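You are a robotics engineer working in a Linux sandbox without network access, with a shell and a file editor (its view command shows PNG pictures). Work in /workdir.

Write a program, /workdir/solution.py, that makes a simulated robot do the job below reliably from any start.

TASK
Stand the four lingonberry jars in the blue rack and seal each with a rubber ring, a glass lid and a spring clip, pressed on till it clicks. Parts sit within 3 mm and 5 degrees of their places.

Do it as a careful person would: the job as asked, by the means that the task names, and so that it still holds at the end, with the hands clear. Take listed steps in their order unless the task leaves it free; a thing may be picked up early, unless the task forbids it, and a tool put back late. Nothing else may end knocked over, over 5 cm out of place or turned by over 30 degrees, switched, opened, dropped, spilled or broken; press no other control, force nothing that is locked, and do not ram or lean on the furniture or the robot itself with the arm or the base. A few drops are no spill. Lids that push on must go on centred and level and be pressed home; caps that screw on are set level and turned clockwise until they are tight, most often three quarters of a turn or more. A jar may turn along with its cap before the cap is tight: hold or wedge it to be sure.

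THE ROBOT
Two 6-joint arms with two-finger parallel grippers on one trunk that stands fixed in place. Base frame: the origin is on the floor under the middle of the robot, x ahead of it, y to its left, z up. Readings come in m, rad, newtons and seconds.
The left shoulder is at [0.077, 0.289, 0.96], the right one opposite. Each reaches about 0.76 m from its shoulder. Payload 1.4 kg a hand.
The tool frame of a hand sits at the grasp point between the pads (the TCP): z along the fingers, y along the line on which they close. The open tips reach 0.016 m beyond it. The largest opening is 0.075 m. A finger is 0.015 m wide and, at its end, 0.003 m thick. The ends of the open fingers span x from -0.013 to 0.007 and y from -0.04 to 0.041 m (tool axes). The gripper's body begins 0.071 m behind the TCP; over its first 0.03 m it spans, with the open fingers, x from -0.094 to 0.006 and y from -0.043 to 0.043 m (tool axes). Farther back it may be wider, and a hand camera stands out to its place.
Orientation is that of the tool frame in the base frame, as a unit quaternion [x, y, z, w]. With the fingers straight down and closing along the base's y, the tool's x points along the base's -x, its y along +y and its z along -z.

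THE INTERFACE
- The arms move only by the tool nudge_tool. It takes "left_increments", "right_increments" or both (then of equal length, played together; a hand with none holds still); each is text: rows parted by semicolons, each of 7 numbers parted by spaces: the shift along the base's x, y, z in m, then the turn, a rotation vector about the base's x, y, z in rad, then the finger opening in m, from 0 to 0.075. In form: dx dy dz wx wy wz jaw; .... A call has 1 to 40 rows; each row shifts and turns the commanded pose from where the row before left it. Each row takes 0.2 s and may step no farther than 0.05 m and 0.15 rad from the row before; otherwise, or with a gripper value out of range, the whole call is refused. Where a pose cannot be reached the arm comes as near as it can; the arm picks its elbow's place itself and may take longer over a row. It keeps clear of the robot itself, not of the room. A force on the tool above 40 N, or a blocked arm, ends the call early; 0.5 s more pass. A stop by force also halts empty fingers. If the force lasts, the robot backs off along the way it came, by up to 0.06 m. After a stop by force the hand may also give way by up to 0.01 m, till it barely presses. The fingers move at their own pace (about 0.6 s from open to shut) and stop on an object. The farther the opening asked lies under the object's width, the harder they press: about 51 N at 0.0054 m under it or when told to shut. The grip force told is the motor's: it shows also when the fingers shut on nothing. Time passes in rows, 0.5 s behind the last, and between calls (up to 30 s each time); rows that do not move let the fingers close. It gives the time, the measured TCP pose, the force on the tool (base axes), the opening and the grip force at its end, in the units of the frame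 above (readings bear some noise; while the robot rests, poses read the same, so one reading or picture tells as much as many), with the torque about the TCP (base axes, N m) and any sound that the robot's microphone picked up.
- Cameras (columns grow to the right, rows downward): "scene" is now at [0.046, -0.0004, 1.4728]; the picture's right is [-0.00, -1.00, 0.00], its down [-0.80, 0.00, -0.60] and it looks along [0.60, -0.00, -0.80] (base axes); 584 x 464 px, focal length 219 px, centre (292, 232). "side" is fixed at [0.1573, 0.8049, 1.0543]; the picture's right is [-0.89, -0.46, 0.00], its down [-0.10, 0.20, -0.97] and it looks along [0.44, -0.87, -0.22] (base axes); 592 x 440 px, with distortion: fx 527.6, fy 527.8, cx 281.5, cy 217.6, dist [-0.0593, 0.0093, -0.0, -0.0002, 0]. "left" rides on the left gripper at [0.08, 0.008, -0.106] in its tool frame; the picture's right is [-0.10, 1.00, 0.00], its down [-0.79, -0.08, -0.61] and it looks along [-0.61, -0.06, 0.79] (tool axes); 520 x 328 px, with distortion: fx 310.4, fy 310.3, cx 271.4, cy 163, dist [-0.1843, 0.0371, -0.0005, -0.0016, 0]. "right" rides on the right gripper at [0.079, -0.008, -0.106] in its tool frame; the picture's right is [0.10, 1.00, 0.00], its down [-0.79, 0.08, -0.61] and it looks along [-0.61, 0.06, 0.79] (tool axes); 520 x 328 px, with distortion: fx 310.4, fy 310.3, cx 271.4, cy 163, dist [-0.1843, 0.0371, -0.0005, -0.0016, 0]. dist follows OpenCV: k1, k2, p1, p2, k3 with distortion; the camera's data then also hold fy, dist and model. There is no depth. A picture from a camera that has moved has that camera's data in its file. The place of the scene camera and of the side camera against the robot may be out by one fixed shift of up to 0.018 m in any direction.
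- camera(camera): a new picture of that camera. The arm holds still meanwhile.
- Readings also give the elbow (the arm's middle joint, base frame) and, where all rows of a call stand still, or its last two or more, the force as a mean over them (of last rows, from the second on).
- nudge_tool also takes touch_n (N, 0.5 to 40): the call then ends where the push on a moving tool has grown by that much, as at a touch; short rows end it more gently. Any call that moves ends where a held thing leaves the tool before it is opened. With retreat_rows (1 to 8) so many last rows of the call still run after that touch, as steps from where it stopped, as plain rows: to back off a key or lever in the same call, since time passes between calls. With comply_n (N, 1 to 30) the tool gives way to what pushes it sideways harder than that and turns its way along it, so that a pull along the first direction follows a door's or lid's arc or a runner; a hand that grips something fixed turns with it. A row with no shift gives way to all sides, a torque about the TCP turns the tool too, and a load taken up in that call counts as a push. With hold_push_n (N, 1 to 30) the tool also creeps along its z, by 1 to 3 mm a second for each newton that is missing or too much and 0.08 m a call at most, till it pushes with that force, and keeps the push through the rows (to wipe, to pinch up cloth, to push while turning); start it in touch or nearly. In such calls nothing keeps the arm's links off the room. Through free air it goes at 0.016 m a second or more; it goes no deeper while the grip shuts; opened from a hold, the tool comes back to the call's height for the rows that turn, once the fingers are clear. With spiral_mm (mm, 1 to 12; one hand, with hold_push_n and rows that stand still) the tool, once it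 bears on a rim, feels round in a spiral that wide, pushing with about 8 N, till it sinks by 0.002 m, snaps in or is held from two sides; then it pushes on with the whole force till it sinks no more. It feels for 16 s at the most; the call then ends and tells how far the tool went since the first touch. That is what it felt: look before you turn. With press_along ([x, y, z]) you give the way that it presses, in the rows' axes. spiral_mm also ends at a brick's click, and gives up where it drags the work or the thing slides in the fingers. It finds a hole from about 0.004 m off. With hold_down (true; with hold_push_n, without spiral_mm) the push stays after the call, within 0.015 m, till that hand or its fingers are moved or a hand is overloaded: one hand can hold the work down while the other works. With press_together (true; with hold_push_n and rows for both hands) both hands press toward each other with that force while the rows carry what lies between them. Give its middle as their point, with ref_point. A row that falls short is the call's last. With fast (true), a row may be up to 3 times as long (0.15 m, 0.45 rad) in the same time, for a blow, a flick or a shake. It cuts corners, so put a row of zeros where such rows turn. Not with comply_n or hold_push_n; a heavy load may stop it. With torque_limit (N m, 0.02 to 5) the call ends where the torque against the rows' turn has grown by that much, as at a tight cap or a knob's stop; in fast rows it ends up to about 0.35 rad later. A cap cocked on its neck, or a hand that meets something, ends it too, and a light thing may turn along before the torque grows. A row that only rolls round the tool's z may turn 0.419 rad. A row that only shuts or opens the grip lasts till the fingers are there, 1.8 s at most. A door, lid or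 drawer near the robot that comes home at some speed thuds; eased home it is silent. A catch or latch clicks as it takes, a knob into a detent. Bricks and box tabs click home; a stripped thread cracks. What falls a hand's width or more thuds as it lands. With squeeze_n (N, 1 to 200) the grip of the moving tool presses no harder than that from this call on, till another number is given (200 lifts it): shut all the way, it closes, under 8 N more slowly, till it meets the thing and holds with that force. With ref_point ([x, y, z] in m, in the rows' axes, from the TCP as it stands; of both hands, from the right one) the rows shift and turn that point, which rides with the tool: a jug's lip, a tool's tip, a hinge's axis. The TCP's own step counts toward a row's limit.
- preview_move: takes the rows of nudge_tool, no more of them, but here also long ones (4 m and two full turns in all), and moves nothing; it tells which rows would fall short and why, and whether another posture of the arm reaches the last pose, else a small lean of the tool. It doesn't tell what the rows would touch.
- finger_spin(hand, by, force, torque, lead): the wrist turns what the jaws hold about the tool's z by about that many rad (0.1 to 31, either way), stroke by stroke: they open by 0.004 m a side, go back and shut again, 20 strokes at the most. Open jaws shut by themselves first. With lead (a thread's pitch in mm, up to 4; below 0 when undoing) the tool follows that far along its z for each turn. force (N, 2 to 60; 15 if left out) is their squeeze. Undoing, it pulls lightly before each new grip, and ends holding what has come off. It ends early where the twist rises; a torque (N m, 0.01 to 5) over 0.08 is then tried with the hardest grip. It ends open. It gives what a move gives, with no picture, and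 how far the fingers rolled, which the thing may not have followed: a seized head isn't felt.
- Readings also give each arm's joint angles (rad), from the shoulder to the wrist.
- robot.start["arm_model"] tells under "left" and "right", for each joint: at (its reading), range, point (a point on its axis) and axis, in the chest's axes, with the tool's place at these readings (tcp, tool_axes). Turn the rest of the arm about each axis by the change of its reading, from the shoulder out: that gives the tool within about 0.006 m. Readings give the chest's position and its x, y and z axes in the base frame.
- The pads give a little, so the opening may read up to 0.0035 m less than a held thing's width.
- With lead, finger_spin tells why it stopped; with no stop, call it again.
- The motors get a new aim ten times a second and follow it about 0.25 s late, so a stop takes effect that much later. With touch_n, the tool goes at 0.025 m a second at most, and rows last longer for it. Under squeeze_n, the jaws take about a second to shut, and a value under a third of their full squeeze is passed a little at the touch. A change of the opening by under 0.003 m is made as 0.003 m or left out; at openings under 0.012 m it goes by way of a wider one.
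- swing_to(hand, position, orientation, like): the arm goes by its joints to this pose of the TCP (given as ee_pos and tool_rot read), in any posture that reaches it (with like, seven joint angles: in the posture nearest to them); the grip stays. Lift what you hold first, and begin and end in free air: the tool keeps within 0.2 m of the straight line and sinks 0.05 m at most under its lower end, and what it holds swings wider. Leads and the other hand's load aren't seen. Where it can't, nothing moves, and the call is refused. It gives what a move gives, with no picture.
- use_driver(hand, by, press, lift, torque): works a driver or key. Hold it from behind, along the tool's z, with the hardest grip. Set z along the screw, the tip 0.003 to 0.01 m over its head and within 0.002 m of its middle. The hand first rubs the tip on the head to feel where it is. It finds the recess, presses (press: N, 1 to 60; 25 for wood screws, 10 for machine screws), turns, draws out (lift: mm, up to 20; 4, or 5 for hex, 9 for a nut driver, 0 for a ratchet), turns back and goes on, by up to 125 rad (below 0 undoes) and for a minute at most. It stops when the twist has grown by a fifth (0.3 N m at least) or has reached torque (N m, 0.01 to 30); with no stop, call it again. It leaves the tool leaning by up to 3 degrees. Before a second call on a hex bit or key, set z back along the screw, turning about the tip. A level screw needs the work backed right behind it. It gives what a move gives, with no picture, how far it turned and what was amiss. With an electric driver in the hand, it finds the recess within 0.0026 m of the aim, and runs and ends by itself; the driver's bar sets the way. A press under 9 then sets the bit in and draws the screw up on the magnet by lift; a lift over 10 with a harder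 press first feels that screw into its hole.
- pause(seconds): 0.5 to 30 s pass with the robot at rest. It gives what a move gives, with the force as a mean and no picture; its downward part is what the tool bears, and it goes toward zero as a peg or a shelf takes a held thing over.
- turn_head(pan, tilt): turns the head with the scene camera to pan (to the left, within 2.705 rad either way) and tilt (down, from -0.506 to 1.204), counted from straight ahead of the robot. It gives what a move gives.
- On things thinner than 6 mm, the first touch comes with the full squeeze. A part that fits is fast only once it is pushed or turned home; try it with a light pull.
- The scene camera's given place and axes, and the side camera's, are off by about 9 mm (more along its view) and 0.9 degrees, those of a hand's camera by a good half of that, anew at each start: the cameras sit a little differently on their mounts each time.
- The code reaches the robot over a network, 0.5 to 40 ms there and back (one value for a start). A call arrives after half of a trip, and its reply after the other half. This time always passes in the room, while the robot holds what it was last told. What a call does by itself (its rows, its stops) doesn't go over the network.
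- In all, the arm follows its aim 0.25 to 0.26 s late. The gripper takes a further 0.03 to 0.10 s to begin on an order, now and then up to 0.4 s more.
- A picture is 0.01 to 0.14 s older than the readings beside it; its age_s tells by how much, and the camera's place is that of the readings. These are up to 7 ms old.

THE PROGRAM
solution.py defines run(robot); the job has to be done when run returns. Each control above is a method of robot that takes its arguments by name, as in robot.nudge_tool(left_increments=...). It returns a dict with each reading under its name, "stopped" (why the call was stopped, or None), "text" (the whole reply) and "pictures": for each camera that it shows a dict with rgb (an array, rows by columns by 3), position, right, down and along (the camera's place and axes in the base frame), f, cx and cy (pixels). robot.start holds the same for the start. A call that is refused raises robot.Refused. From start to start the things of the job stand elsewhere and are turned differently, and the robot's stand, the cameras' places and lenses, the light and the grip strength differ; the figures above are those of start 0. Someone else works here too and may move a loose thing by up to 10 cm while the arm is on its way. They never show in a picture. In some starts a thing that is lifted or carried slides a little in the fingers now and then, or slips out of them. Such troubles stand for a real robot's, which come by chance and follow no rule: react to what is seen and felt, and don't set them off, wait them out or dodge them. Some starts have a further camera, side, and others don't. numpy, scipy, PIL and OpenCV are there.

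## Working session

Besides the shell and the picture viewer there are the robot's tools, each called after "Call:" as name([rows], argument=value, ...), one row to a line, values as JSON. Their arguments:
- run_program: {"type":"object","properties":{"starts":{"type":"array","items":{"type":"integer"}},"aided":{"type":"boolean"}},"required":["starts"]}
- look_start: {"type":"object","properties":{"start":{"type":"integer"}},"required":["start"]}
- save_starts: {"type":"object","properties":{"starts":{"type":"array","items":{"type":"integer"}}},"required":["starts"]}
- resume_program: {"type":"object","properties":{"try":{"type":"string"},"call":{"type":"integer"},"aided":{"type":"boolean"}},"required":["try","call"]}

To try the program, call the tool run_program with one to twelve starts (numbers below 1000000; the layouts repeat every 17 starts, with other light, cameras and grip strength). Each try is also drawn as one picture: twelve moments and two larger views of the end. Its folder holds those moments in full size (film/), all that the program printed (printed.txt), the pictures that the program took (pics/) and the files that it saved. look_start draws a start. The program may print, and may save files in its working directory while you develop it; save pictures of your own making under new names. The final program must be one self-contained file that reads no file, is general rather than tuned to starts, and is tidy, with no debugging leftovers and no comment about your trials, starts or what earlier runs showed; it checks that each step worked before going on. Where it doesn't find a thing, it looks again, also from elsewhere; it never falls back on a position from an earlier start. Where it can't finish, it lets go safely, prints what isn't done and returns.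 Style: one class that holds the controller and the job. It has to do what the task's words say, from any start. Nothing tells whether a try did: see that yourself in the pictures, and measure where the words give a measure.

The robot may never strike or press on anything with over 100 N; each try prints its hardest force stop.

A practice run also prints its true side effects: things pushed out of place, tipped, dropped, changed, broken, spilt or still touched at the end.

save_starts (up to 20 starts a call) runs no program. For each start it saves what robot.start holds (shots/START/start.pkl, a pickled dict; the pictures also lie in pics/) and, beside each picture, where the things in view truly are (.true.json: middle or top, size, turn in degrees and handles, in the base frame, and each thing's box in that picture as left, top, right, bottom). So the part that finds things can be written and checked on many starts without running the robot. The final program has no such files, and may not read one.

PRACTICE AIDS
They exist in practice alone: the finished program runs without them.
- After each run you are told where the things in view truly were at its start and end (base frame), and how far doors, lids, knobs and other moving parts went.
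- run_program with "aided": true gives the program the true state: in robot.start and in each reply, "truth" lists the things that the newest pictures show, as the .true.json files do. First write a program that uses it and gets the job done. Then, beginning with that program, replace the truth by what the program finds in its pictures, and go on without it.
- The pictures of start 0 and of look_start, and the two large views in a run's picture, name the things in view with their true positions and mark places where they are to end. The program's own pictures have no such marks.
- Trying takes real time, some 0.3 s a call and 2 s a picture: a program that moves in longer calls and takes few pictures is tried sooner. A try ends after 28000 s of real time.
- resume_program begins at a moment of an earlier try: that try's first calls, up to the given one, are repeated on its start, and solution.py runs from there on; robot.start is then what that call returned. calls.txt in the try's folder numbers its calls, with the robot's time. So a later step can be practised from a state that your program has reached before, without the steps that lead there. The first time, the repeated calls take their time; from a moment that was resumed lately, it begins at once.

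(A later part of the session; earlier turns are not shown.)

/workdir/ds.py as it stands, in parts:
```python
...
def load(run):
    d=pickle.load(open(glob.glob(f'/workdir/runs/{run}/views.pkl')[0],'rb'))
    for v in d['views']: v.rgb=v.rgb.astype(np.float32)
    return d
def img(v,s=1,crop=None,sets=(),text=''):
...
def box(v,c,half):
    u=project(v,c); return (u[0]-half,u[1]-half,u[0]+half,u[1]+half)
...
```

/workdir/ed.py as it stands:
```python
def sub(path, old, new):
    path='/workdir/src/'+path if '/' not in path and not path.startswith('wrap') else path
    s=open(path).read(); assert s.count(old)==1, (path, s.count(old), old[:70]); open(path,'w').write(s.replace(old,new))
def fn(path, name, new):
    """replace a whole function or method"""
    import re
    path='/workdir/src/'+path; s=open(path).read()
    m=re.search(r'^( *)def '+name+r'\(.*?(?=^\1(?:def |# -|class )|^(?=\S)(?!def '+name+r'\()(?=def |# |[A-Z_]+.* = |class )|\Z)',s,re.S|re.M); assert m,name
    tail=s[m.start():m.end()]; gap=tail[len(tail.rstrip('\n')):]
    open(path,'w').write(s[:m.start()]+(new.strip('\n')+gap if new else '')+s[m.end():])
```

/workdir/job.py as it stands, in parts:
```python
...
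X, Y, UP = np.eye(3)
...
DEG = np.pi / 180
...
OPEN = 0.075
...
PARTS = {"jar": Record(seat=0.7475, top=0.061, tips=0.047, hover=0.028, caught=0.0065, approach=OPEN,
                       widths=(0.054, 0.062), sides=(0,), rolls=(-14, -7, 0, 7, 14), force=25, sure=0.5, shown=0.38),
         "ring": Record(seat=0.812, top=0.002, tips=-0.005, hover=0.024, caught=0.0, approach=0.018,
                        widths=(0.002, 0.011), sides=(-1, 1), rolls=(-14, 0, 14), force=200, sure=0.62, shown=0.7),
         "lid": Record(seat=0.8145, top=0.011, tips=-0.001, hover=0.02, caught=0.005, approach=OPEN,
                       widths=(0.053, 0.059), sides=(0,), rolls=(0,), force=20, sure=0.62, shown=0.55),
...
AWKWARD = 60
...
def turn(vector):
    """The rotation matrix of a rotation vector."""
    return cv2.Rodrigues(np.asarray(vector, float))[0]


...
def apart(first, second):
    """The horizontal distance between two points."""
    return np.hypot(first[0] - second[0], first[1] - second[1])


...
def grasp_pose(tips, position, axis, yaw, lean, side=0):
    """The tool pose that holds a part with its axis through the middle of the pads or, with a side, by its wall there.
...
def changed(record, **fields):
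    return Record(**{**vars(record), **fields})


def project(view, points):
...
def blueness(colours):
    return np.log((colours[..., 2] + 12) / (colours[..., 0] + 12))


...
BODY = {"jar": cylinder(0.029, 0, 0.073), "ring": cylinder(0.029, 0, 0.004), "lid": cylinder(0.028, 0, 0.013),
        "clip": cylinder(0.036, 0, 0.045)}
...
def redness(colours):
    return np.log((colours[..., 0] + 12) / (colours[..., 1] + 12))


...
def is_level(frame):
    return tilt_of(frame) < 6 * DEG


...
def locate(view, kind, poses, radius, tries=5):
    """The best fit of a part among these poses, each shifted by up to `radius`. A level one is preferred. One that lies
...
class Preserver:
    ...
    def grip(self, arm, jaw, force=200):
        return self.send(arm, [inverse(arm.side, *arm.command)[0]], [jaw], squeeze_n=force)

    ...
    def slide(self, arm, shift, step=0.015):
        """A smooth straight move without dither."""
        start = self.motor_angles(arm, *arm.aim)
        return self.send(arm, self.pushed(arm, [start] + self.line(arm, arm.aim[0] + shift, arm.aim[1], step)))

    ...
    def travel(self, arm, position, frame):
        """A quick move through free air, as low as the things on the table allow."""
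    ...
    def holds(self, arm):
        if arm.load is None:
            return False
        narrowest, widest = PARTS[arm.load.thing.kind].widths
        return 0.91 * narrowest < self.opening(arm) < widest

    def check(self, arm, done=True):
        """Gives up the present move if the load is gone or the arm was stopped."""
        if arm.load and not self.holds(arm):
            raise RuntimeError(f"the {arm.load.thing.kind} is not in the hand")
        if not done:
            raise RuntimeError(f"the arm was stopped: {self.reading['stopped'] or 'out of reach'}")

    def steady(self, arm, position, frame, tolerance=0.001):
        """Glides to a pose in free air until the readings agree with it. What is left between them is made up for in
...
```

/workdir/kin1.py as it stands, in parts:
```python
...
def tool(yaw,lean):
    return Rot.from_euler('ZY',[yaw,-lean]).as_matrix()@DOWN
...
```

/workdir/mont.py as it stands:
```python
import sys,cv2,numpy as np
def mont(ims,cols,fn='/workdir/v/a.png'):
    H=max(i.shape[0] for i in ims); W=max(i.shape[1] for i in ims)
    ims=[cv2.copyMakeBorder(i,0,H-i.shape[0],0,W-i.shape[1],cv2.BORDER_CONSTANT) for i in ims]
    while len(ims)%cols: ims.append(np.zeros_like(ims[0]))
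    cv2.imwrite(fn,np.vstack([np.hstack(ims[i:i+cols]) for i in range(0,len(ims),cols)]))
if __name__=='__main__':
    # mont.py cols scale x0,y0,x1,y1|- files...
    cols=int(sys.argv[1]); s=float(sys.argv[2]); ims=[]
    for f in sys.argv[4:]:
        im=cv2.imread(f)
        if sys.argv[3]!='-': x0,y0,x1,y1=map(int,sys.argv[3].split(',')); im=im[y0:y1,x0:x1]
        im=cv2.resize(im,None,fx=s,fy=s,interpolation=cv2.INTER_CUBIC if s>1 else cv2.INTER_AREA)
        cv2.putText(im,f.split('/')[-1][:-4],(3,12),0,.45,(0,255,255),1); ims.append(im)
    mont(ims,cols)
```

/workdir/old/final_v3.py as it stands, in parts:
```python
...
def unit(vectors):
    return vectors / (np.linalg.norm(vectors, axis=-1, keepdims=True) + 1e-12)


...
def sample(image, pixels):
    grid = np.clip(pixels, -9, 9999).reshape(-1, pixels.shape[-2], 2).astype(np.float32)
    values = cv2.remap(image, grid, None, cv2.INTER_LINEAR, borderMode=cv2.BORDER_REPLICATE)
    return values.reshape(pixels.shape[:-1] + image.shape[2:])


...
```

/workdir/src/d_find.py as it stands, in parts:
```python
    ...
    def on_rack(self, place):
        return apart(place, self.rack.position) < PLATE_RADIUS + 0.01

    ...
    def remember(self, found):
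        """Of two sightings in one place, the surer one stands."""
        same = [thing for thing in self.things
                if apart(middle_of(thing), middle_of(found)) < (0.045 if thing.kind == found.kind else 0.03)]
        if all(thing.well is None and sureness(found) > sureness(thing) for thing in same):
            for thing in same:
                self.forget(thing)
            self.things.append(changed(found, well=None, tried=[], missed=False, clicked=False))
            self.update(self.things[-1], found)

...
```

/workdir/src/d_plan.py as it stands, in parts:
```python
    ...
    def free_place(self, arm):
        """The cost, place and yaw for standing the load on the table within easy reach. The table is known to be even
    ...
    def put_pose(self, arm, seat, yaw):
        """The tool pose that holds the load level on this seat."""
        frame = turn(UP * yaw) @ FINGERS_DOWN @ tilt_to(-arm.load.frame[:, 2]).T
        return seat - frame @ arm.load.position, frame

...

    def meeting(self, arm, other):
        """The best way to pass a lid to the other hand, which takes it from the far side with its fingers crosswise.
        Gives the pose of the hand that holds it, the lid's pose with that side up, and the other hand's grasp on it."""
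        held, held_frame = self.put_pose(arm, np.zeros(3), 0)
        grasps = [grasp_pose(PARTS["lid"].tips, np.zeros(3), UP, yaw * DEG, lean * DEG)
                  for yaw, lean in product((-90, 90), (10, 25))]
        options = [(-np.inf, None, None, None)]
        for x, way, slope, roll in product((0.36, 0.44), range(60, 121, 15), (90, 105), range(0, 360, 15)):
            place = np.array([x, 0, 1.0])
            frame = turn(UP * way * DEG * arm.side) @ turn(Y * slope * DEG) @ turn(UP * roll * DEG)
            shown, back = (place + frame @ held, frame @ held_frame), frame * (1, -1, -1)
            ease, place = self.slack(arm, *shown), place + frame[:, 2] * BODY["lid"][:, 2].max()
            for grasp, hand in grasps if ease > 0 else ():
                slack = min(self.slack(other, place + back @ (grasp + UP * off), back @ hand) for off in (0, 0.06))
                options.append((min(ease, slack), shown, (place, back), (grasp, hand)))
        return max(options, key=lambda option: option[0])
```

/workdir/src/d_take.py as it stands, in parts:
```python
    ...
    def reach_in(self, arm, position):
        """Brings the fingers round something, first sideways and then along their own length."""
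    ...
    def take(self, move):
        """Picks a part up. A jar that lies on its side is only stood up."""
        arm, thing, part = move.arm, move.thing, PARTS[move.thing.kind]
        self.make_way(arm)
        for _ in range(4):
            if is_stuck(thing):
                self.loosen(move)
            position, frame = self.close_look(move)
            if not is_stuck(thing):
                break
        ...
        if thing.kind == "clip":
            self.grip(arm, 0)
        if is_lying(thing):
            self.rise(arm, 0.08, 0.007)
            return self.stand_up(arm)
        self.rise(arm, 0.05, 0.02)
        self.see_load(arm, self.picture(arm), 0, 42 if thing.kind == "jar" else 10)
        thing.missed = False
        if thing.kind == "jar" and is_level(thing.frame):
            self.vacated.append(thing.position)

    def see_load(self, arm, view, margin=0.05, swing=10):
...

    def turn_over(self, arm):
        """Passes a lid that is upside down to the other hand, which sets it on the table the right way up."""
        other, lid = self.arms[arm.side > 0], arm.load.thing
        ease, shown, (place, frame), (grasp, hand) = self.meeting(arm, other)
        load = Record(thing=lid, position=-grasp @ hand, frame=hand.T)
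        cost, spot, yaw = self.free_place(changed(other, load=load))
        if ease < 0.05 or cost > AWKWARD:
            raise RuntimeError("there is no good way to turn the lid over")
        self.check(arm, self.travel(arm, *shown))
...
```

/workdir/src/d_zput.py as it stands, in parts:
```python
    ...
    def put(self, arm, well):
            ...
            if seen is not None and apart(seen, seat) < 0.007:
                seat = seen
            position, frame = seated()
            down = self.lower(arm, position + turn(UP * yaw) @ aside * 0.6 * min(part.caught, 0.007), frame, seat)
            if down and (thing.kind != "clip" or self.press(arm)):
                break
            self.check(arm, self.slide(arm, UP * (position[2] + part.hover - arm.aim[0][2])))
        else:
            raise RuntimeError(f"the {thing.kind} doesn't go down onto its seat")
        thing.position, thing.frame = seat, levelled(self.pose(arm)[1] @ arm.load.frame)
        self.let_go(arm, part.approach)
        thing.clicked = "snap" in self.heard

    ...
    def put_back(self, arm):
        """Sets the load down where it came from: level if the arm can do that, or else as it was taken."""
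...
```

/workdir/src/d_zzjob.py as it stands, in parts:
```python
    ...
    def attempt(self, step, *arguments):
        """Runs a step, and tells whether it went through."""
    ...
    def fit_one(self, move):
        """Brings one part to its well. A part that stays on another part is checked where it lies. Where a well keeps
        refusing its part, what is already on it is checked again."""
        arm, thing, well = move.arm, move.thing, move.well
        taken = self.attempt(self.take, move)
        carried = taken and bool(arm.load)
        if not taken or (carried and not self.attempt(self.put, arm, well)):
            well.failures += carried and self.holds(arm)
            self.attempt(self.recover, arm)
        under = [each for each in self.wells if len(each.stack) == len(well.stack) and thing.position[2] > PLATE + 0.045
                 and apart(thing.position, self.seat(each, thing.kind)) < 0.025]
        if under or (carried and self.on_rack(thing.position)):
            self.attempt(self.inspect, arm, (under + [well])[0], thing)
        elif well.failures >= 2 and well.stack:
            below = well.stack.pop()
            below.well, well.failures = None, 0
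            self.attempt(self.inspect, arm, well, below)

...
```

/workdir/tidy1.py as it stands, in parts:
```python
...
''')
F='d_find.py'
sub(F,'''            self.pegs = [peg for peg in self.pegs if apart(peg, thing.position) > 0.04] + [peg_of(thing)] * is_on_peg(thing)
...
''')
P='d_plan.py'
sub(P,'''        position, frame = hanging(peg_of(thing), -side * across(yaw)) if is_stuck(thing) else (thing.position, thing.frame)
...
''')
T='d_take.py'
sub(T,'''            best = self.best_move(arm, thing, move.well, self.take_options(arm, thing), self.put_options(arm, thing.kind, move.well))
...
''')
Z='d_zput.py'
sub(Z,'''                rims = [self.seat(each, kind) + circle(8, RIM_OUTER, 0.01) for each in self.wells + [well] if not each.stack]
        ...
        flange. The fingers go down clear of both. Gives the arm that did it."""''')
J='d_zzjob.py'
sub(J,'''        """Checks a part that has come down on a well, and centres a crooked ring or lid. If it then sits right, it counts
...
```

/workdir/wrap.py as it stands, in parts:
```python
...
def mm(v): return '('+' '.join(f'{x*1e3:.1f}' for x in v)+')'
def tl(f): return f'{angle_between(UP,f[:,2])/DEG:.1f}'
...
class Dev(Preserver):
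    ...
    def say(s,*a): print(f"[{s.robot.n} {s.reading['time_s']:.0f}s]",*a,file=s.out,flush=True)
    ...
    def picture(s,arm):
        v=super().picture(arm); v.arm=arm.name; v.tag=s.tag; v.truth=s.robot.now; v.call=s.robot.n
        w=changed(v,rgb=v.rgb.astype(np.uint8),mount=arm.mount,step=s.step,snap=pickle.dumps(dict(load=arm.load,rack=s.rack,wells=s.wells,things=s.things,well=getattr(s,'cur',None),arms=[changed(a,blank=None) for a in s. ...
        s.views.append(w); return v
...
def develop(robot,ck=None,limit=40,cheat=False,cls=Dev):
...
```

View /workdir/v/a.png

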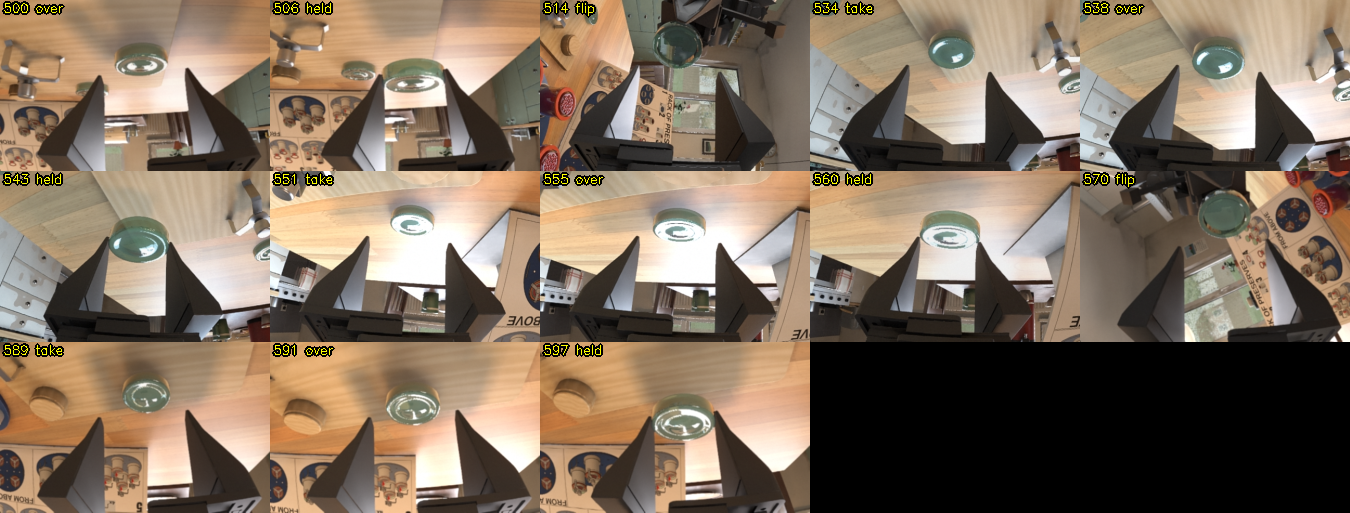

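```bash
cd /workdir && python3 - <<'E'
from ed import *
fn('d_plan.py','meeting','''
    def meeting(self, arm, other):
        """The best way to pass a lid to the other hand, which takes it from the far side with its fingers crosswise:
        the pose that holds it up, its own pose as the other hand has it, and that hand's grasp in this frame."""
        held, held_frame = self.put_pose(arm, np.zeros(3), 0)
        grasps = [grasp_pose(PARTS["lid"].tips, np.zeros(3), UP, yaw * DEG, lean * DEG)
                  for yaw, lean in product((-90, 90), (10, 25))]
        options = []
        for x, way, slope, roll in product((0.36, 0.44), range(60, 121, 15), (90, 105), range(0, 360, 15)):
            place = np.array([x, 0, 1.0])
            frame = turn(UP * way * DEG * arm.side) @ turn(Y * slope * DEG) @ turn(UP * roll * DEG)
            offer = place + frame @ held, frame @ held_frame
            place, frame = place + frame[:, 2] * BODY["lid"][:, 2].max(), frame * (1, -1, -1)
            for grasp, hand in grasps if self.slack(arm, *offer) > 0 else ():
                slacks = [self.slack(other, place + frame @ (grasp + UP * off), frame @ hand) for off in (0, 0.06)]
                options.append(Record(offer=offer, place=place, frame=frame, grasp=grasp, hand=hand,
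                                      slack=min(slacks + [self.slack(arm, *offer)])))
        return max(options, key=lambda option: option.slack, default=None)
''')
s=open('src/d_take.py').read()
s=s[:s.index('    def turn_over')]+'''    def take_across(self, arm, meeting, load):
        """Closes a hand on the lid that the other one holds up. The lid is looked for as if it lay level."""
        def pose(shift):
            return meeting.place + meeting.frame @ (meeting.grasp + shift), meeting.frame @ meeting.hand

        arm.jaw = OPEN
        self.check(arm, self.travel(arm, *pose(UP * 0.06)))
        self.steady(arm, *pose(UP * 0.04), 0.002)
        view = self.picture(arm)
        view.origin, view.axes = (view.origin - meeting.place) @ meeting.frame + UP, meeting.frame.T @ view.axes
        found = locate(view, "lid", [(UP * (1 + rise), np.eye(3)) for rise in (-0.01, 0, 0.01)], 0.025)
        self.note(found, view)
        if found.score < PARTS["lid"].shown:
            raise RuntimeError("the other hand doesn't see the lid")
        self.reach_in(arm, pose(found.position - UP)[0])
        self.grip(arm, 0, PARTS["lid"].force)
        if not self.holds(changed(arm, load=load)):
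            raise RuntimeError("the other hand has missed the lid")

    def turn_over(self, move):
        """Passes a lid that is upside down to the other hand, which sets it on the table the right way up."""
        arm, other, lid = move.arm, self.arms[move.arm.side > 0], move.thing
        meeting = self.meeting(arm, other)
        load = meeting and Record(thing=lid, position=-meeting.grasp @ meeting.hand, frame=meeting.hand.T)
        cost, place, yaw = self.free_place(changed(other, load=load)) if load else (np.inf, None, 0.0)
        if cost > AWKWARD or meeting.slack < 0.05:
            raise RuntimeError("there is no good way to turn the lid over")
        self.check(arm, self.travel(arm, *meeting.offer))
        self.steady(arm, *meeting.offer, 0.002)
        if self.attempt(self.take_across, other, meeting, load):
            arm.load, other.load, move.arm = None, load, other
            load.grasp, lid.position, lid.frame = self.put_pose(other, place, yaw), place, np.eye(3)
        empty = self.arms[move.arm.side > 0]
        self.grip(empty, OPEN)
        self.slide(empty, -0.05 * empty.aim[1][:, 2])
        if empty is other:
            raise RuntimeError("the lid isn't turned over")
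        lid.tried, lid.refusals = [], 0
        self.put_back(other)

    def note(self, *_):
        pass
'''
open('src/d_take.py','w').write(s)
sub('d_take.py','''        if thing.kind == "jar" and is_level(thing.frame):
            self.vacated.append(thing.position)
''','''        if thing.kind in ("jar", "lid") and is_level(thing.frame) and not self.on_rack(thing.position):
            self.vacated.append(thing.position)
        if thing.kind == "lid" and self.is_inverted(arm, thing):
            self.turn_over(move)

    def is_inverted(self, arm, thing):
        return thing.refusals >= 1
''')
sub('d_take.py','"""Picks a part up. A jar that lies on its side is only stood up."""','"""Picks a part up. A jar that lies on its side is only stood up, and a lid that is upside down turned over."""')
sub('d_find.py','tried=[], missed=False, clicked=False','tried=[], refusals=0, missed=False, clicked=False')
sub('d_zput.py','''        else:
            raise RuntimeError(f"the {thing.kind} doesn't go down''','''        else:
            thing.refusals += 1
            raise RuntimeError(f"the {thing.kind} doesn't go down''')
sub('d_zzjob.py','''        arm, thing, well = move.arm, move.thing, move.well
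        taken = self.attempt(self.take, move)
''','''        taken = self.attempt(self.take, move)
        arm, thing, well = move.arm, move.thing, move.well
''')
E
./build.sh
cat > flip.py <<'E'
"""test subclass: turns the first lids over instead of putting them"""
from wrap import *
class Flip(Dev):
    force=0
    def __init__(s,*a):
        super().__init__(*a)
        for t in s.things: t.refusals=getattr(t,'refusals',0)
    def lid(s,arm): return [(t['centre'],t['tilt']) for t in s.robot.now if 'lid' in t['name'] and apart(t['centre'],s.pose(arm)[0])<.05]
    def note(s,f,view): s.say('   other sees',mm(f.position-UP),'tilt',tl(f.frame),f'score {f.score:.2f}')
    def turn_over(s,move):
        arm=move.arm; s.tag='flip'; s.say(' TURN',arm.name,'pitch',round(np.arctan2(-arm.load.frame[0,2],-arm.load.frame[2,2])/DEG),'before',s.lid(arm))
        super().turn_over(move)
    def is_inverted(s,arm,thing,*a):
        r=super().is_inverted(arm,thing,*a); T=s.lid(arm)
        if s.force and T and T[0][1]<90: s.force-=1; return True
        return r
E
cat > rf.sh <<'E'
#!/bin/bash
# rf.sh force run call limit [run call limit ...] : resume with the Flip subclass
F=$1; shift
D="{"; while [ $# -gt 0 ]; do D="$D'${1##*start}':('/workdir/runs/$1/ck/$2.pkl',$3),"; shift 3; done; D="$D}"
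cat > solution.py <<X
import os; os.environ['OMP_NUM_THREADS']=os.environ['OPENBLAS_NUM_THREADS']='1'
import sys; sys.path.insert(0,'/workdir')
from flip import *
Flip.force=$F
def run(robot): develop(robot,*$D[os.getcwd().split('start')[-1]],cls=Flip)
X
E
for s in 1007 1012 1014 1015 1016; do echo $s $(grep "=== step.* lid" runs/080_start$s/out.txt | head -1 | cut -c1-40); done
```

```text
1007 [479 721s] === step 10 lid known 4 plan
1012 [448 691s] === step 11 lid known 4 plan
1014 [405 596s] === step 10 lid known 4 plan
1015 [408 601s] === step 9 lid known 4 plan 1
1016 [513 751s] === step 9 lid known 5 plan 0
```

```bash
cd /workdir && ./rf.sh 2 080_start1007 479 19 080_start1012 448 20 080_start1014 405 19 080_start1015 408 18 080_start1016 513 18
```

```text
(no output)
```

Call:
resume_program(try="080_start1007", call=479, aided=true)

```text
start 1007: the program ran to its end; ended at 1532 s after 469 calls; force stops 0; side effects: none; picture: runs/086_start1007/film.png
truly, at the start (base frame, m): preserving rack middle [0.392, -0.046, 0.759], turned -90.0 degrees; lingonberry jar middle [0.577, 0.333, 0.768], turned -89.0 degrees; rubber ring middle [0.46, 0.13, 0.767], turned -90.0 degrees; glass lid middle [0.517, 0.169, 0.754], turned -93.0 degrees; lingonberry jar middle [0.378, -0.377, 0.786], turned -88.0 degrees; rubber ring middle [0.463, -0.257, 0.767], turned -89.0 degrees; glass lid middle [0.495, -0.374, 0.756], turned 70.0 degrees; lingonberry jar middle [0.29, 0.368, 0.786], turned 150.0 degrees; rubber ring middle [0.29, 0.13, 0.767], turned -90.0 degrees; glass lid middle [0.263, 0.251, 0.756], turned 130.0 degrees; lingonberry jar middle [0.269, -0.493, 0.786], turned 31.0 degrees; rubber ring middle [0.293, -0.26, 0.767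], turned -89.0 degrees; glass lid middle [0.53, -0.458, 0.753], turned 17.0 degrees; spring clip middle [0.382, 0.13, 0.772], turned -90.0 degrees; spring clip middle [0.437, -0.463, 0.772], turned -151.0 degrees; spring clip middle [0.372, 0.237, 0.772], turned -136.0 degrees
truly, at the end (base frame, m): preserving rack middle [0.392, -0.046, 0.759], turned -90.0 degrees; lingonberry jar middle [0.443, 0.005, 0.784], turned -157.0 degrees; rubber ring middle [0.443, 0.005, 0.813], turned -119.0 degrees; glass lid middle [0.343, -0.098, 0.821], turned -105.0 degrees; lingonberry jar middle [0.444, -0.095, 0.784], turned -47.0 degrees; rubber ring middle [0.344, -0.097, 0.813], turned -77.0 degrees; glass lid middle [0.443, 0.006, 0.821], turned 89.0 degrees; lingonberry jar middle [0.343, 0.004, 0.784], turned 86.0 degrees; rubber ring middle [0.343, 0.004, 0.813], turned 168.0 degrees; glass lid middle [0.343, 0.003, 0.821], turned 155.0 degrees; lingonberry jar middle [0.343, -0.097, 0.784], turned 141.0 degrees; rubber ring middle [0.443, -0.095, 0.813], turned -77.0 degrees; glass lid middle [0.444, -0.095, 0.821], turned 114.0 degrees; spring clip middle [0.381, 0.131, 0.772], turned -90.0 degrees; spring clip middle [0.437, -0.464, 0.772], turned -152.0 degrees; spring clip middle [0.371, 0.238, 0.772], turned -136.0 degrees
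```

Call:
resume_program(try="080_start1012", call=448, aided=true)

```text
start 1012: the program ran to its end; ended at 1483 s after 442 calls; force stops 0; side effects: none; picture: runs/087_start1012/film.png
truly, at the start (base frame, m): preserving rack middle [0.476, -0.114, 0.759], turned -95.0 degrees; lingonberry jar middle [0.605, 0.291, 0.786], turned 56.0 degrees; rubber ring middle [0.56, 0.07, 0.767], turned -91.0 degrees; glass lid middle [0.616, 0.168, 0.754], turned -19.0 degrees; lingonberry jar middle [0.635, -0.512, 0.781], turned 87.0 degrees; rubber ring middle [0.551, -0.304, 0.767], turned -87.0 degrees; glass lid middle [0.611, -0.396, 0.754], turned -159.0 degrees; lingonberry jar middle [0.351, 0.315, 0.786], turned 25.0 degrees; rubber ring middle [0.39, 0.073, 0.767], turned -91.0 degrees; glass lid middle [0.478, 0.272, 0.756], turned -91.0 degrees; lingonberry jar middle [0.394, -0.514, 0.786], turned -87.0 degrees; rubber ring middle [0.382, -0.314, 0.767], turned -87.0 degrees; glass lid middle [0.479, -0.509, 0.756], turned -87.0 degrees; spring clip middle [0.482, 0.072, 0.772], turned -91.0 degrees; spring clip middle [0.524, -0.404, 0.772], turned -87.0 degrees; spring clip middle [0.44, 0.165, 0.772], turned -102.0 degrees
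truly, at the end (base frame, m): preserving rack middle [0.476, -0.114, 0.759], turned -95.0 degrees; lingonberry jar middle [0.422, -0.16, 0.784], turned -46.0 degrees; rubber ring middle [0.431, -0.06, 0.813], turned -130.0 degrees; glass lid middle [0.53, -0.068, 0.821], turned -45.0 degrees; lingonberry jar middle [0.521, -0.168, 0.784], turned 122.0 degrees; rubber ring middle [0.422, -0.16, 0.813], turned -34.0 degrees; glass lid middle [0.521, -0.169, 0.821], turned -147.0 degrees; lingonberry jar middle [0.431, -0.06, 0.784], turned -20.0 degrees; rubber ring middle [0.529, -0.068, 0.813], turned -102.0 degrees; glass lid middle [0.422, -0.16, 0.821], turned -134.0 degrees; lingonberry jar middle [0.529, -0.068, 0.784], turned -25.0 degrees; rubber ring middle [0.52, -0.168, 0.813], turned -81.0 degrees; glass lid middle [0.432, -0.061, 0.821], turned 4.0 degrees; spring clip middle [0.485, 0.073, 0.772], turned -90.0 degrees; spring clip middle [0.525, -0.404, 0.772], turned -88.0 degrees; spring clip middle [0.443, 0.166, 0.772], turned -101.0 degrees
```

Call:
resume_program(try="080_start1014", call=405, aided=true)

```text
start 1014: the program ran to its end; ended at 1287 s after 392 calls; force stops 0; side effects: none; picture: runs/088_start1014/film.png
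truly, at the start (base frame, m): preserving rack middle [0.406, -0.072, 0.759], turned -88.0 degrees; lingonberry jar middle [0.573, 0.343, 0.768], turned 89.0 degrees; rubber ring middle [0.46, 0.13, 0.767], turned -90.0 degrees; glass lid middle [0.462, 0.251, 0.756], turned 0.0 degrees; lingonberry jar middle [0.485, -0.449, 0.786], turned 75.0 degrees; rubber ring middle [0.46, -0.25, 0.767], turned -90.0 degrees; glass lid middle [0.477, -0.365, 0.756], turned 1.0 degrees; lingonberry jar middle [0.246, 0.373, 0.786], turned -53.0 degrees; rubber ring middle [0.29, 0.13, 0.767], turned -90.0 degrees; glass lid middle [0.391, 0.347, 0.756], turned 5.0 degrees; lingonberry jar middle [0.257, -0.434, 0.786], turned 99.0 degrees; rubber ring middle [0.29, -0.25, 0.767], turned -90.0 degrees; glass lid middle [0.381, -0.361, 0.756], turned 88.0 degrees; spring clip middle [0.382, 0.13, 0.772], turned -90.0 degrees; spring clip middle [0.381, -0.247, 0.772], turned -65.0 degrees; spring clip middle [0.276, 0.243, 0.772], turned 106.0 degrees
truly, at the end (base frame, m): preserving rack middle [0.406, -0.072, 0.759], turned -88.0 degrees; lingonberry jar middle [0.456, -0.02, 0.784], turned 60.0 degrees; rubber ring middle [0.356, -0.024, 0.813], turned -74.0 degrees; glass lid middle [0.356, -0.023, 0.821], turned 18.0 degrees; lingonberry jar middle [0.358, -0.124, 0.784], turned 125.0 degrees; rubber ring middle [0.358, -0.125, 0.813], turned -80.0 degrees; glass lid middle [0.458, -0.121, 0.821], turned 35.0 degrees; lingonberry jar middle [0.355, -0.024, 0.784], turned -122.0 degrees; rubber ring middle [0.456, -0.021, 0.813], turned -105.0 degrees; glass lid middle [0.358, -0.125, 0.821], turned -58.0 degrees; lingonberry jar middle [0.458, -0.12, 0.784], turned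 160.0 degrees; rubber ring middle [0.459, -0.12, 0.813], turned -101.0 degrees; glass lid middle [0.456, -0.02, 0.821], turned -60.0 degrees; spring clip middle [0.384, 0.131, 0.772], turned -89.0 degrees; spring clip middle [0.381, -0.248, 0.772], turned -65.0 degrees; spring clip middle [0.277, 0.243, 0.772], turned 106.0 degrees
```

```bash
cd /workdir && for r in 086 087 088; do echo == $r; grep -h "TURN\|other sees\|TROUBLE\|EXAMINE\|  !" runs/${r}*/out.txt | cut -c1-120; grep -h "lower" runs/${r}*/out.txt | awk '{printf "%s%s ", substr($4,1,1), $NF}'; echo; done
```

```text
== 086
[490 740s]  TURN right pitch 27 before [([0.528, -0.458, 0.799], 13)]
[499 758s]    other sees (-2.8 1.7 -2.4) tilt 4.1 score 0.74
[570 886s] TROUBLE the lid doesn't go down onto its seat
[592 925s]  TURN left pitch 30 before [([0.517, 0.168, 0.8], 15)]
[602 946s]    other sees (-2.1 0.9 -3.5) tilt 1.6 score 0.74
[676 1076s] TROUBLE the lid doesn't go down onto its seat
[707 1126s]  TURN right pitch 11 before [([0.38, -0.376, 0.802], 180)]
[717 1146s]    other sees (-1.3 2.4 -3.2) tilt 2.3 score 0.70
[760 1218s]  EXAMINE lid seated tilt 0.1 0.80 (2.0 -3.3 0.1) truth (0.821, 0, '(0.0 -1.0)')
[773 1239s]  TURN left pitch 9 before [([0.289, 0.367, 0.806], 179)]
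[783 1260s]    other sees (0.8 1.7 -1.6) tilt 0.6 score 0.67
[830 1343s]  EXAMINE lid seated tilt 0.2 0.91 (5.0 0.3 0.1) truth (0.821, 0, '(0.0 1.0)')
[861 1390s]  EXAMINE lid seated tilt 0.0 0.82 (1.4 -3.2 -1.2) truth (0.821, 0, '(0.0 0.0)')
[892 1442s]  EXAMINE lid crooked tilt 0.3 0.71 (-2.6 6.2 6.0) truth (0.821, 0, '(0.0 -1.0)')
[907 1466s]  EXAMINE lid crooked tilt 16.3 0.85 (1.1 -1.0 -3.0) truth (0.821, 0, '(1.0 -1.0)')
[920 1488s]  EXAMINE lid crooked tilt 15.2 0.86 (-0.7 -1.7 -4.1) truth (0.821, 0, '(1.0 0.0)')
[934 1510s]  EXAMINE lid crooked tilt 18.7 0.85 (0.8 -2.3 -3.6) truth (0.821, 0, '(0.0 -1.0)')
[948 1532s]  EXAMINE lid seated tilt 0.2 0.81 (-1.1 4.4 5.9) truth (0.821, 0, '(0.0 -1.0)')
F6.8) F5.8) F7.0) F8.6) F7.5) F7.4) F7.0) F7.1) F7.6) F7.4) F7.5) F7.8) T0.7) T1.6) T0.2) T1.6) 
== 087
[459 710s]  TURN right pitch 10 before [([0.477, -0.51, 0.802], 0)]
[470 734s]    other sees (2.3 -0.0 -3.2) tilt 2.2 score 0.62
[497 786s]  TURN left pitch 34 before [([0.479, 0.273, 0.803], 0)]
[506 804s]    other sees (-0.9 -4.4 -8.9) tilt 1.4 score 0.80
[585 950s] TROUBLE the lid doesn't go down onto its seat
[606 986s]  TURN right pitch 9 before [([0.48, -0.511, 0.799], 180)]
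[615 1004s]    other sees (3.6 -1.3 -3.5) tilt 1.0 score 0.71
[660 1082s]  EXAMINE lid seated tilt 0.1 0.83 (1.0 -3.9 -0.4) truth (0.821, 0, '(0.0 0.0)')
[716 1183s] TROUBLE the lid doesn't go down onto its seat
[756 1246s]  EXAMINE lid crooked tilt 0.3 0.68 (-0.2 0.9 2.4) truth (0.825, 8, '(-2.0 4.0)')
[772 1275s]  EXAMINE lid seated tilt 0.0 0.87 (0.1 -2.5 1.1) truth (0.821, 0, '(1.0 0.0)')
[810 1338s]  EXAMINE lid seated tilt 0.2 0.65 (-2.1 -3.2 -0.0) truth (0.821, 0, '(0.0 -1.0)')
[834 1380s]  TURN left pitch 20 before [([0.354, 0.315, 0.808], 180)]
[844 1401s]    other sees (-1.5 -3.2 -7.0) tilt 2.7 score 0.72
[890 1483s]  EXAMINE lid seated tilt 0.1 0.87 (-1.7 -2.1 1.3) truth (0.821, 0, '(1.0 -1.0)')
F7.2) F6.6) F7.5) F8.1) F8.2) F7.8) T0.5) F6.4) F6.2) F5.6) F5.9) F5.9) F5.4) T2.3) F6.5) T0.2) T-0.4) 
== 088
[416 614s]  TURN right pitch 10 before [([0.38, -0.362, 0.804], 1)]
[425 635s]    other sees (4.1 -6.1 -5.9) tilt 2.5 score 0.64
[457 700s]  TURN left pitch 20 before [([0.462, 0.253, 0.756], 0)]
[467 721s]    other sees (-5.3 -1.3 -6.7) tilt 0.9 score 0.80
[539 854s] TROUBLE the lid doesn't go down onto its seat
[559 888s]  TURN right pitch 11 before []
[569 908s]    other sees (-2.8 4.8 -1.4) tilt 3.2 score 0.65
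[615 984s]  EXAMINE lid seated tilt 0.2 0.82 (1.5 -2.6 2.9) truth (0.756, 0, '(119.0 -243.0)')
[669 1076s] TROUBLE the lid doesn't go down onto its seat
[702 1127s]  EXAMINE lid seated tilt 0.0 0.73 (-0.2 0.9 2.4) truth (0.821, 0, '(1.0 1.0)')
[718 1152s]  TURN left pitch 20 before [([0.575, 0.333, 0.796], 180)]
[727 1171s]    other sees (-4.0 0.4 -4.7) tilt 1.9 score 0.78
[769 1243s]  EXAMINE lid seated tilt 0.1 0.87 (-0.7 -0.2 0.6) truth (0.821, 0, '(0.0 0.0)')
[797 1287s]  EXAMINE lid seated tilt 0.1 0.86 (-0.3 -2.3 -0.9) truth (0.821, 0, '(0.0 -1.0)')
F7.4) F7.0) F7.8) F6.9) F6.7) F7.2) T1.5) F5.4) F7.4) F7.4) F7.1) F7.5) F6.8) T1.3) T0.7) T-0.0) 
```

```bash
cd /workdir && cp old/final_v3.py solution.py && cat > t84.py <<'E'
from ds import *
import pickle
out=[]
for d in sorted(glob.glob('runs/0[6-8]*_start*')):
    if not os.path.exists(d+'/views.pkl') or d[5:8] in ('084','082'): continue
    try: D=pickle.load(open(d+'/views.pkl','rb'))
    except Exception as e: continue
    V=D['views']
    for i,v in enumerate(V[:-1]):
        if v.tag not in ('held','put','hover','take','over') or not hasattr(v,'snap'): continue
        s=pickle.loads(V[i+1].snap); s0=pickle.loads(v.snap)
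        if v.tag in ('held','put','hover'):
            l=s['load']
            if not l or l.thing.kind!='lid' or not s0['load']: continue
            p,f=v.tool; pos,fr=p+f@l.position,f@l.frame
        else:
            L=[t for t in s['things'] if t.kind=='lid' and t.well is None and apart(t.position,v.tool[0])<.14]
            if not L or sum(len(w.stack) for w in s['wells'])<8 or sum(len(w.stack) for w in s['wells'])>11: continue
            t=min(L,key=lambda t:apart(t.position,v.tool[0]+v.tool[1][:,2]*.05)); pos,fr=t.position,t.frame
        T=[t for w in V[i:i+2] for t in w.truth if 'lid' in t['name'] and apart(t['centre'],pos)<.03 and abs(t['centre'][2]-pos[2])<.07]
        if not T: continue
        w=changed(v,snap=None,truth=None); 
        out.append(Record(view=w,position=pos,frame=fr,inv=T[0]['tilt']>90,run=d[5:],tag=v.tag,call=v.call))
pickle.dump(out,open('lids.pkl','wb')); print(len(out),sum(o.inv for o in out))
E
python3 t84.py; cat > t85.py <<'E'
from ds import *
import random
S=pickle.load(open('lids.pkl','rb')); random.seed(1)
def tile(o):
    v=changed(o.view,rgb=o.view.rgb.astype(np.float32)); c=o.position+o.frame[:,2]*.008
    el=np.arcsin(unit(v.origin-c)@o.frame[:,2])/DEG
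    h=int(.036*310/np.linalg.norm(v.origin-c)); im=img(v,1,box(v,c,h)); im=cv2.resize(im,(190,190),interpolation=cv2.INTER_CUBIC)
    cv2.putText(im,f'{o.run[:3]} {o.tag} {el:.0f}',(3,12),0,.42,(0,255,255),1); return im
I=[o for o in S if o.inv and o.tag in('held','over')]; U=[o for o in S if not o.inv and o.tag in('held','over')]
mont([tile(o) for o in random.sample(I,21)+random.sample(U,21)],7)
E
python3 t85.py
```

```text
1037 95
```

View /workdir/v/a.png

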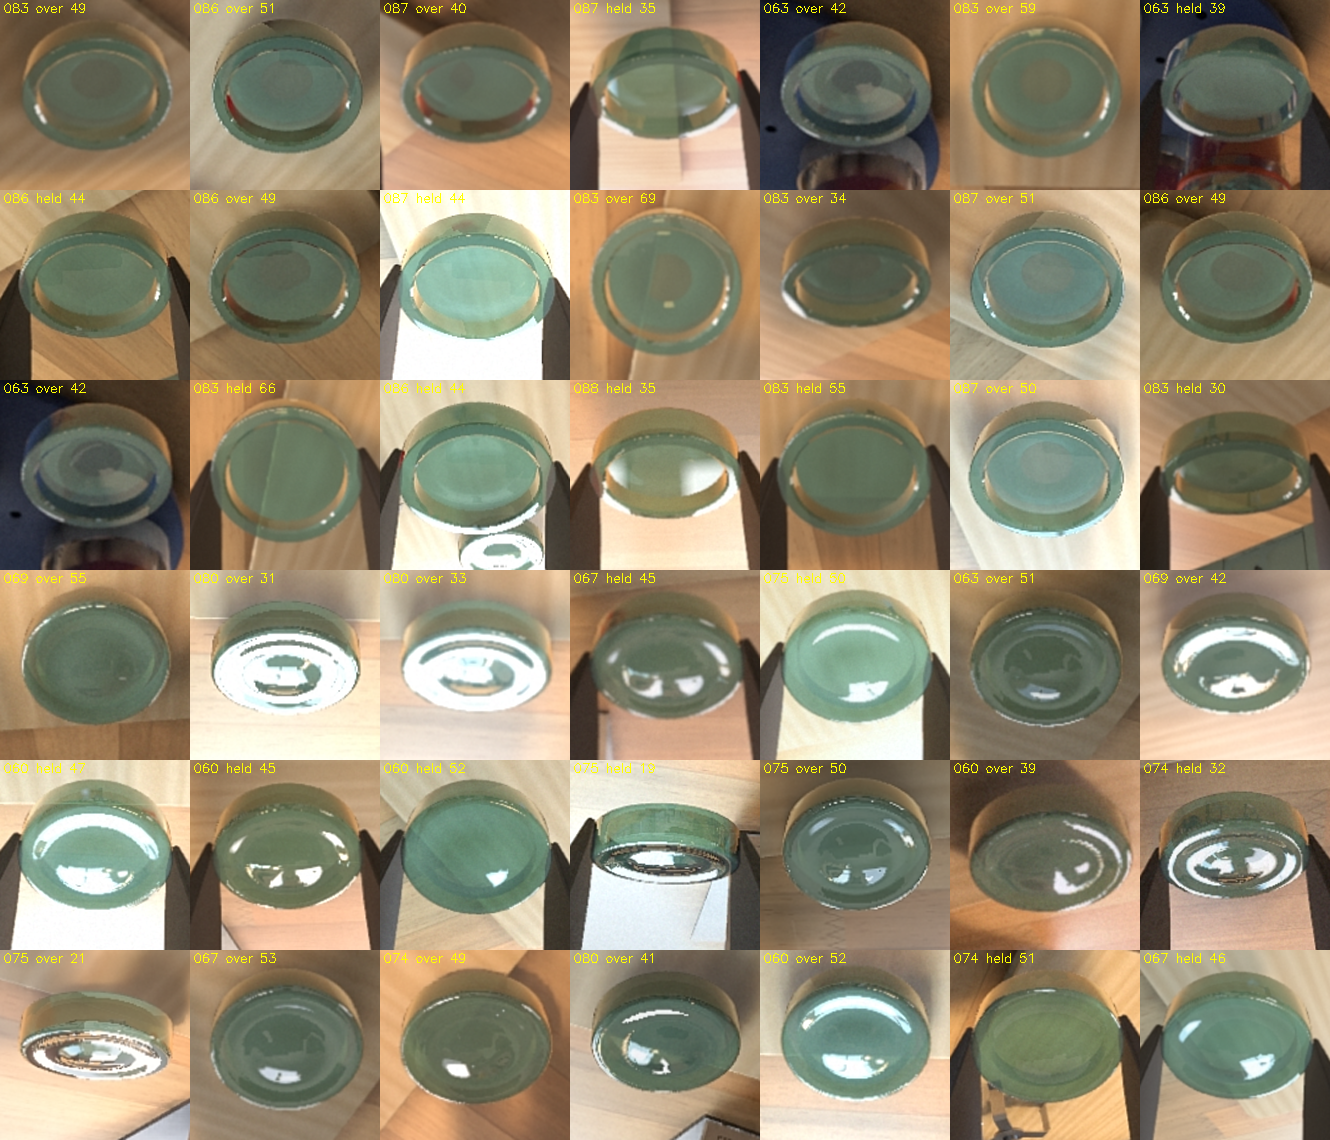

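```bash
cd /workdir && cat > t86.py <<'E'
from ds import *
S=pickle.load(open('lids.pkl','rb'))
def polar(o,z=.012):
    v=changed(o.view,rgb=o.view.rgb.astype(np.float32))
    eye=(v.origin-o.position)@o.frame; far=np.arctan2(-eye[1],-eye[0])
    az=far+np.arange(-90,91,10)*DEG; R=np.arange(10,29.1,.5)*MM
    P=R[None,:,None]*np.stack([np.cos(az),np.sin(az),0*az],1)[:,None]+UP*z
    return sample(v.rgb,project(v,o.position+P@o.frame.T)),np.arctan2(eye[2]-z,np.hypot(*eye[:2]))/DEG
for o in S: o.P,o.el=polar(o)
R=np.arange(10,29.1,.5); AZ=np.arange(-90,91,10)
def rng(a,b): return (R>=a)&(R<=b)
def feat(o,tone,lo,hi,pc):
    T=tone(o.P)[(np.abs(AZ)>=lo)&(np.abs(AZ)<=hi)]
    wall=T[:,rng(19,24)].max(1); rim=T[:,rng(24,27.5)].min(1); floor=np.median(T[:,rng(10,15)],1)
    return np.percentile(wall-np.maximum(rim,floor),pc)
inv=np.array([o.inv for o in S]); tag=np.array([o.tag for o in S]); el=np.array([o.el for o in S])
for name,tone in (('red',redness),('yel',lambda c:-blueness(c)),('both',lambda c:np.minimum(1.3*redness(c),-blueness(c)))):
  for lo,hi,pc in ((0,80,50),(40,80,50),(40,70,30),(30,80,25)):
    F=np.array([feat(o,tone,lo,hi,pc) for o in S]); row=[]
    for t in ('take','over','held','put','hover'):
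        m=tag==t; u=np.sort(F[m&~inv]); i=F[m&inv]
        row.append(f'{t} up {u[-3]:.2f} {u[-1]:.2f} inv {np.percentile(i,20):.2f} {np.median(i):.2f} |')
    print(name,lo,hi,pc,*row)
print({t:(int(((tag==t)&inv).sum()),int(((tag==t)&~inv).sum())) for t in set(tag)})
E
python3 t86.py
```

```text
red 0 80 50 take up 0.06 0.08 inv 0.08 0.14 | over up 0.02 0.03 inv 0.00 0.05 | held up 0.02 0.04 inv -0.00 0.05 | put up 0.04 0.06 inv -0.04 0.12 | hover up 0.00 0.02 inv -0.01 0.06 |
red 40 80 50 take up 0.06 0.08 inv 0.17 0.22 | over up 0.03 0.05 inv 0.00 0.18 | held up 0.04 0.06 inv 0.03 0.11 | put up 0.04 0.06 inv 0.08 0.29 | hover up 0.01 0.02 inv 0.17 0.20 |
red 40 70 30 take up 0.06 0.06 inv 0.09 0.16 | over up 0.01 0.04 inv 0.00 0.08 | held up 0.02 0.04 inv -0.01 0.07 | put up 0.02 0.04 inv -0.03 0.16 | hover up 0.00 0.01 inv 0.05 0.07 |
red 30 80 25 take up 0.03 0.07 inv 0.07 0.14 | over up 0.01 0.02 inv -0.01 0.04 | held up 0.02 0.03 inv -0.01 0.05 | put up 0.02 0.03 inv -0.06 0.12 | hover up 0.00 0.01 inv -0.03 0.03 |
yel 0 80 50 take up 0.13 0.16 inv 0.19 0.25 | over up 0.09 0.20 inv 0.00 0.15 | held up 0.17 0.27 inv -0.03 0.11 | put up 0.10 0.15 inv -0.03 0.19 | hover up 0.03 0.04 inv 0.03 0.12 |
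yel 40 80 50 take up 0.13 0.18 inv 0.28 0.33 | over up 0.12 0.13 inv 0.03 0.24 | held up 0.18 0.22 inv 0.02 0.20 | put up 0.09 0.14 inv 0.11 0.40 | hover up 0.03 0.05 inv 0.24 0.27 |
yel 40 70 30 take up 0.12 0.16 inv 0.21 0.27 | over up 0.08 0.11 inv 0.01 0.15 | held up 0.15 0.18 inv -0.02 0.12 | put up 0.06 0.08 inv -0.02 0.25 | hover up 0.02 0.02 inv 0.12 0.13 |
yel 30 80 25 take up 0.09 0.16 inv 0.18 0.25 | over up 0.05 0.09 inv -0.00 0.14 | held up 0.14 0.14 inv -0.04 0.10 | put up 0.04 0.08 inv -0.05 0.19 | hover up 0.01 0.02 inv 0.01 0.09 |
both 0 80 50 take up 0.07 0.11 inv 0.11 0.18 | over up 0.02 0.04 inv 0.00 0.06 | held up 0.03 0.05 inv -0.01 0.07 | put up 0.05 0.08 inv -0.05 0.16 | hover up 0.01 0.02 inv -0.01 0.08 |
both 40 80 50 take up 0.08 0.10 inv 0.21 0.28 | over up 0.04 0.06 inv 0.00 0.23 | held up 0.05 0.07 inv 0.03 0.14 | put up 0.06 0.08 inv 0.10 0.37 | hover up 0.01 0.02 inv 0.22 0.26 |
both 40 70 30 take up 0.07 0.08 inv 0.12 0.21 | over up 0.02 0.05 inv 0.00 0.10 | held up 0.03 0.05 inv -0.02 0.09 | put up 0.03 0.05 inv -0.04 0.21 | hover up 0.00 0.01 inv 0.07 0.10 |
both 30 80 25 take up 0.05 0.09 inv 0.10 0.18 | over up 0.02 0.03 inv -0.01 0.05 | held up 0.02 0.03 inv -0.02 0.06 | put up 0.02 0.04 inv -0.08 0.15 | hover up 0.00 0.01 inv -0.04 0.03 |
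{np.str_('take'): (24, 251), np.str_('held'): (12, 220), np.str_('put'): (35, 225), np.str_('hover'): (7, 18), np.str_('over'): (17, 228)}
```

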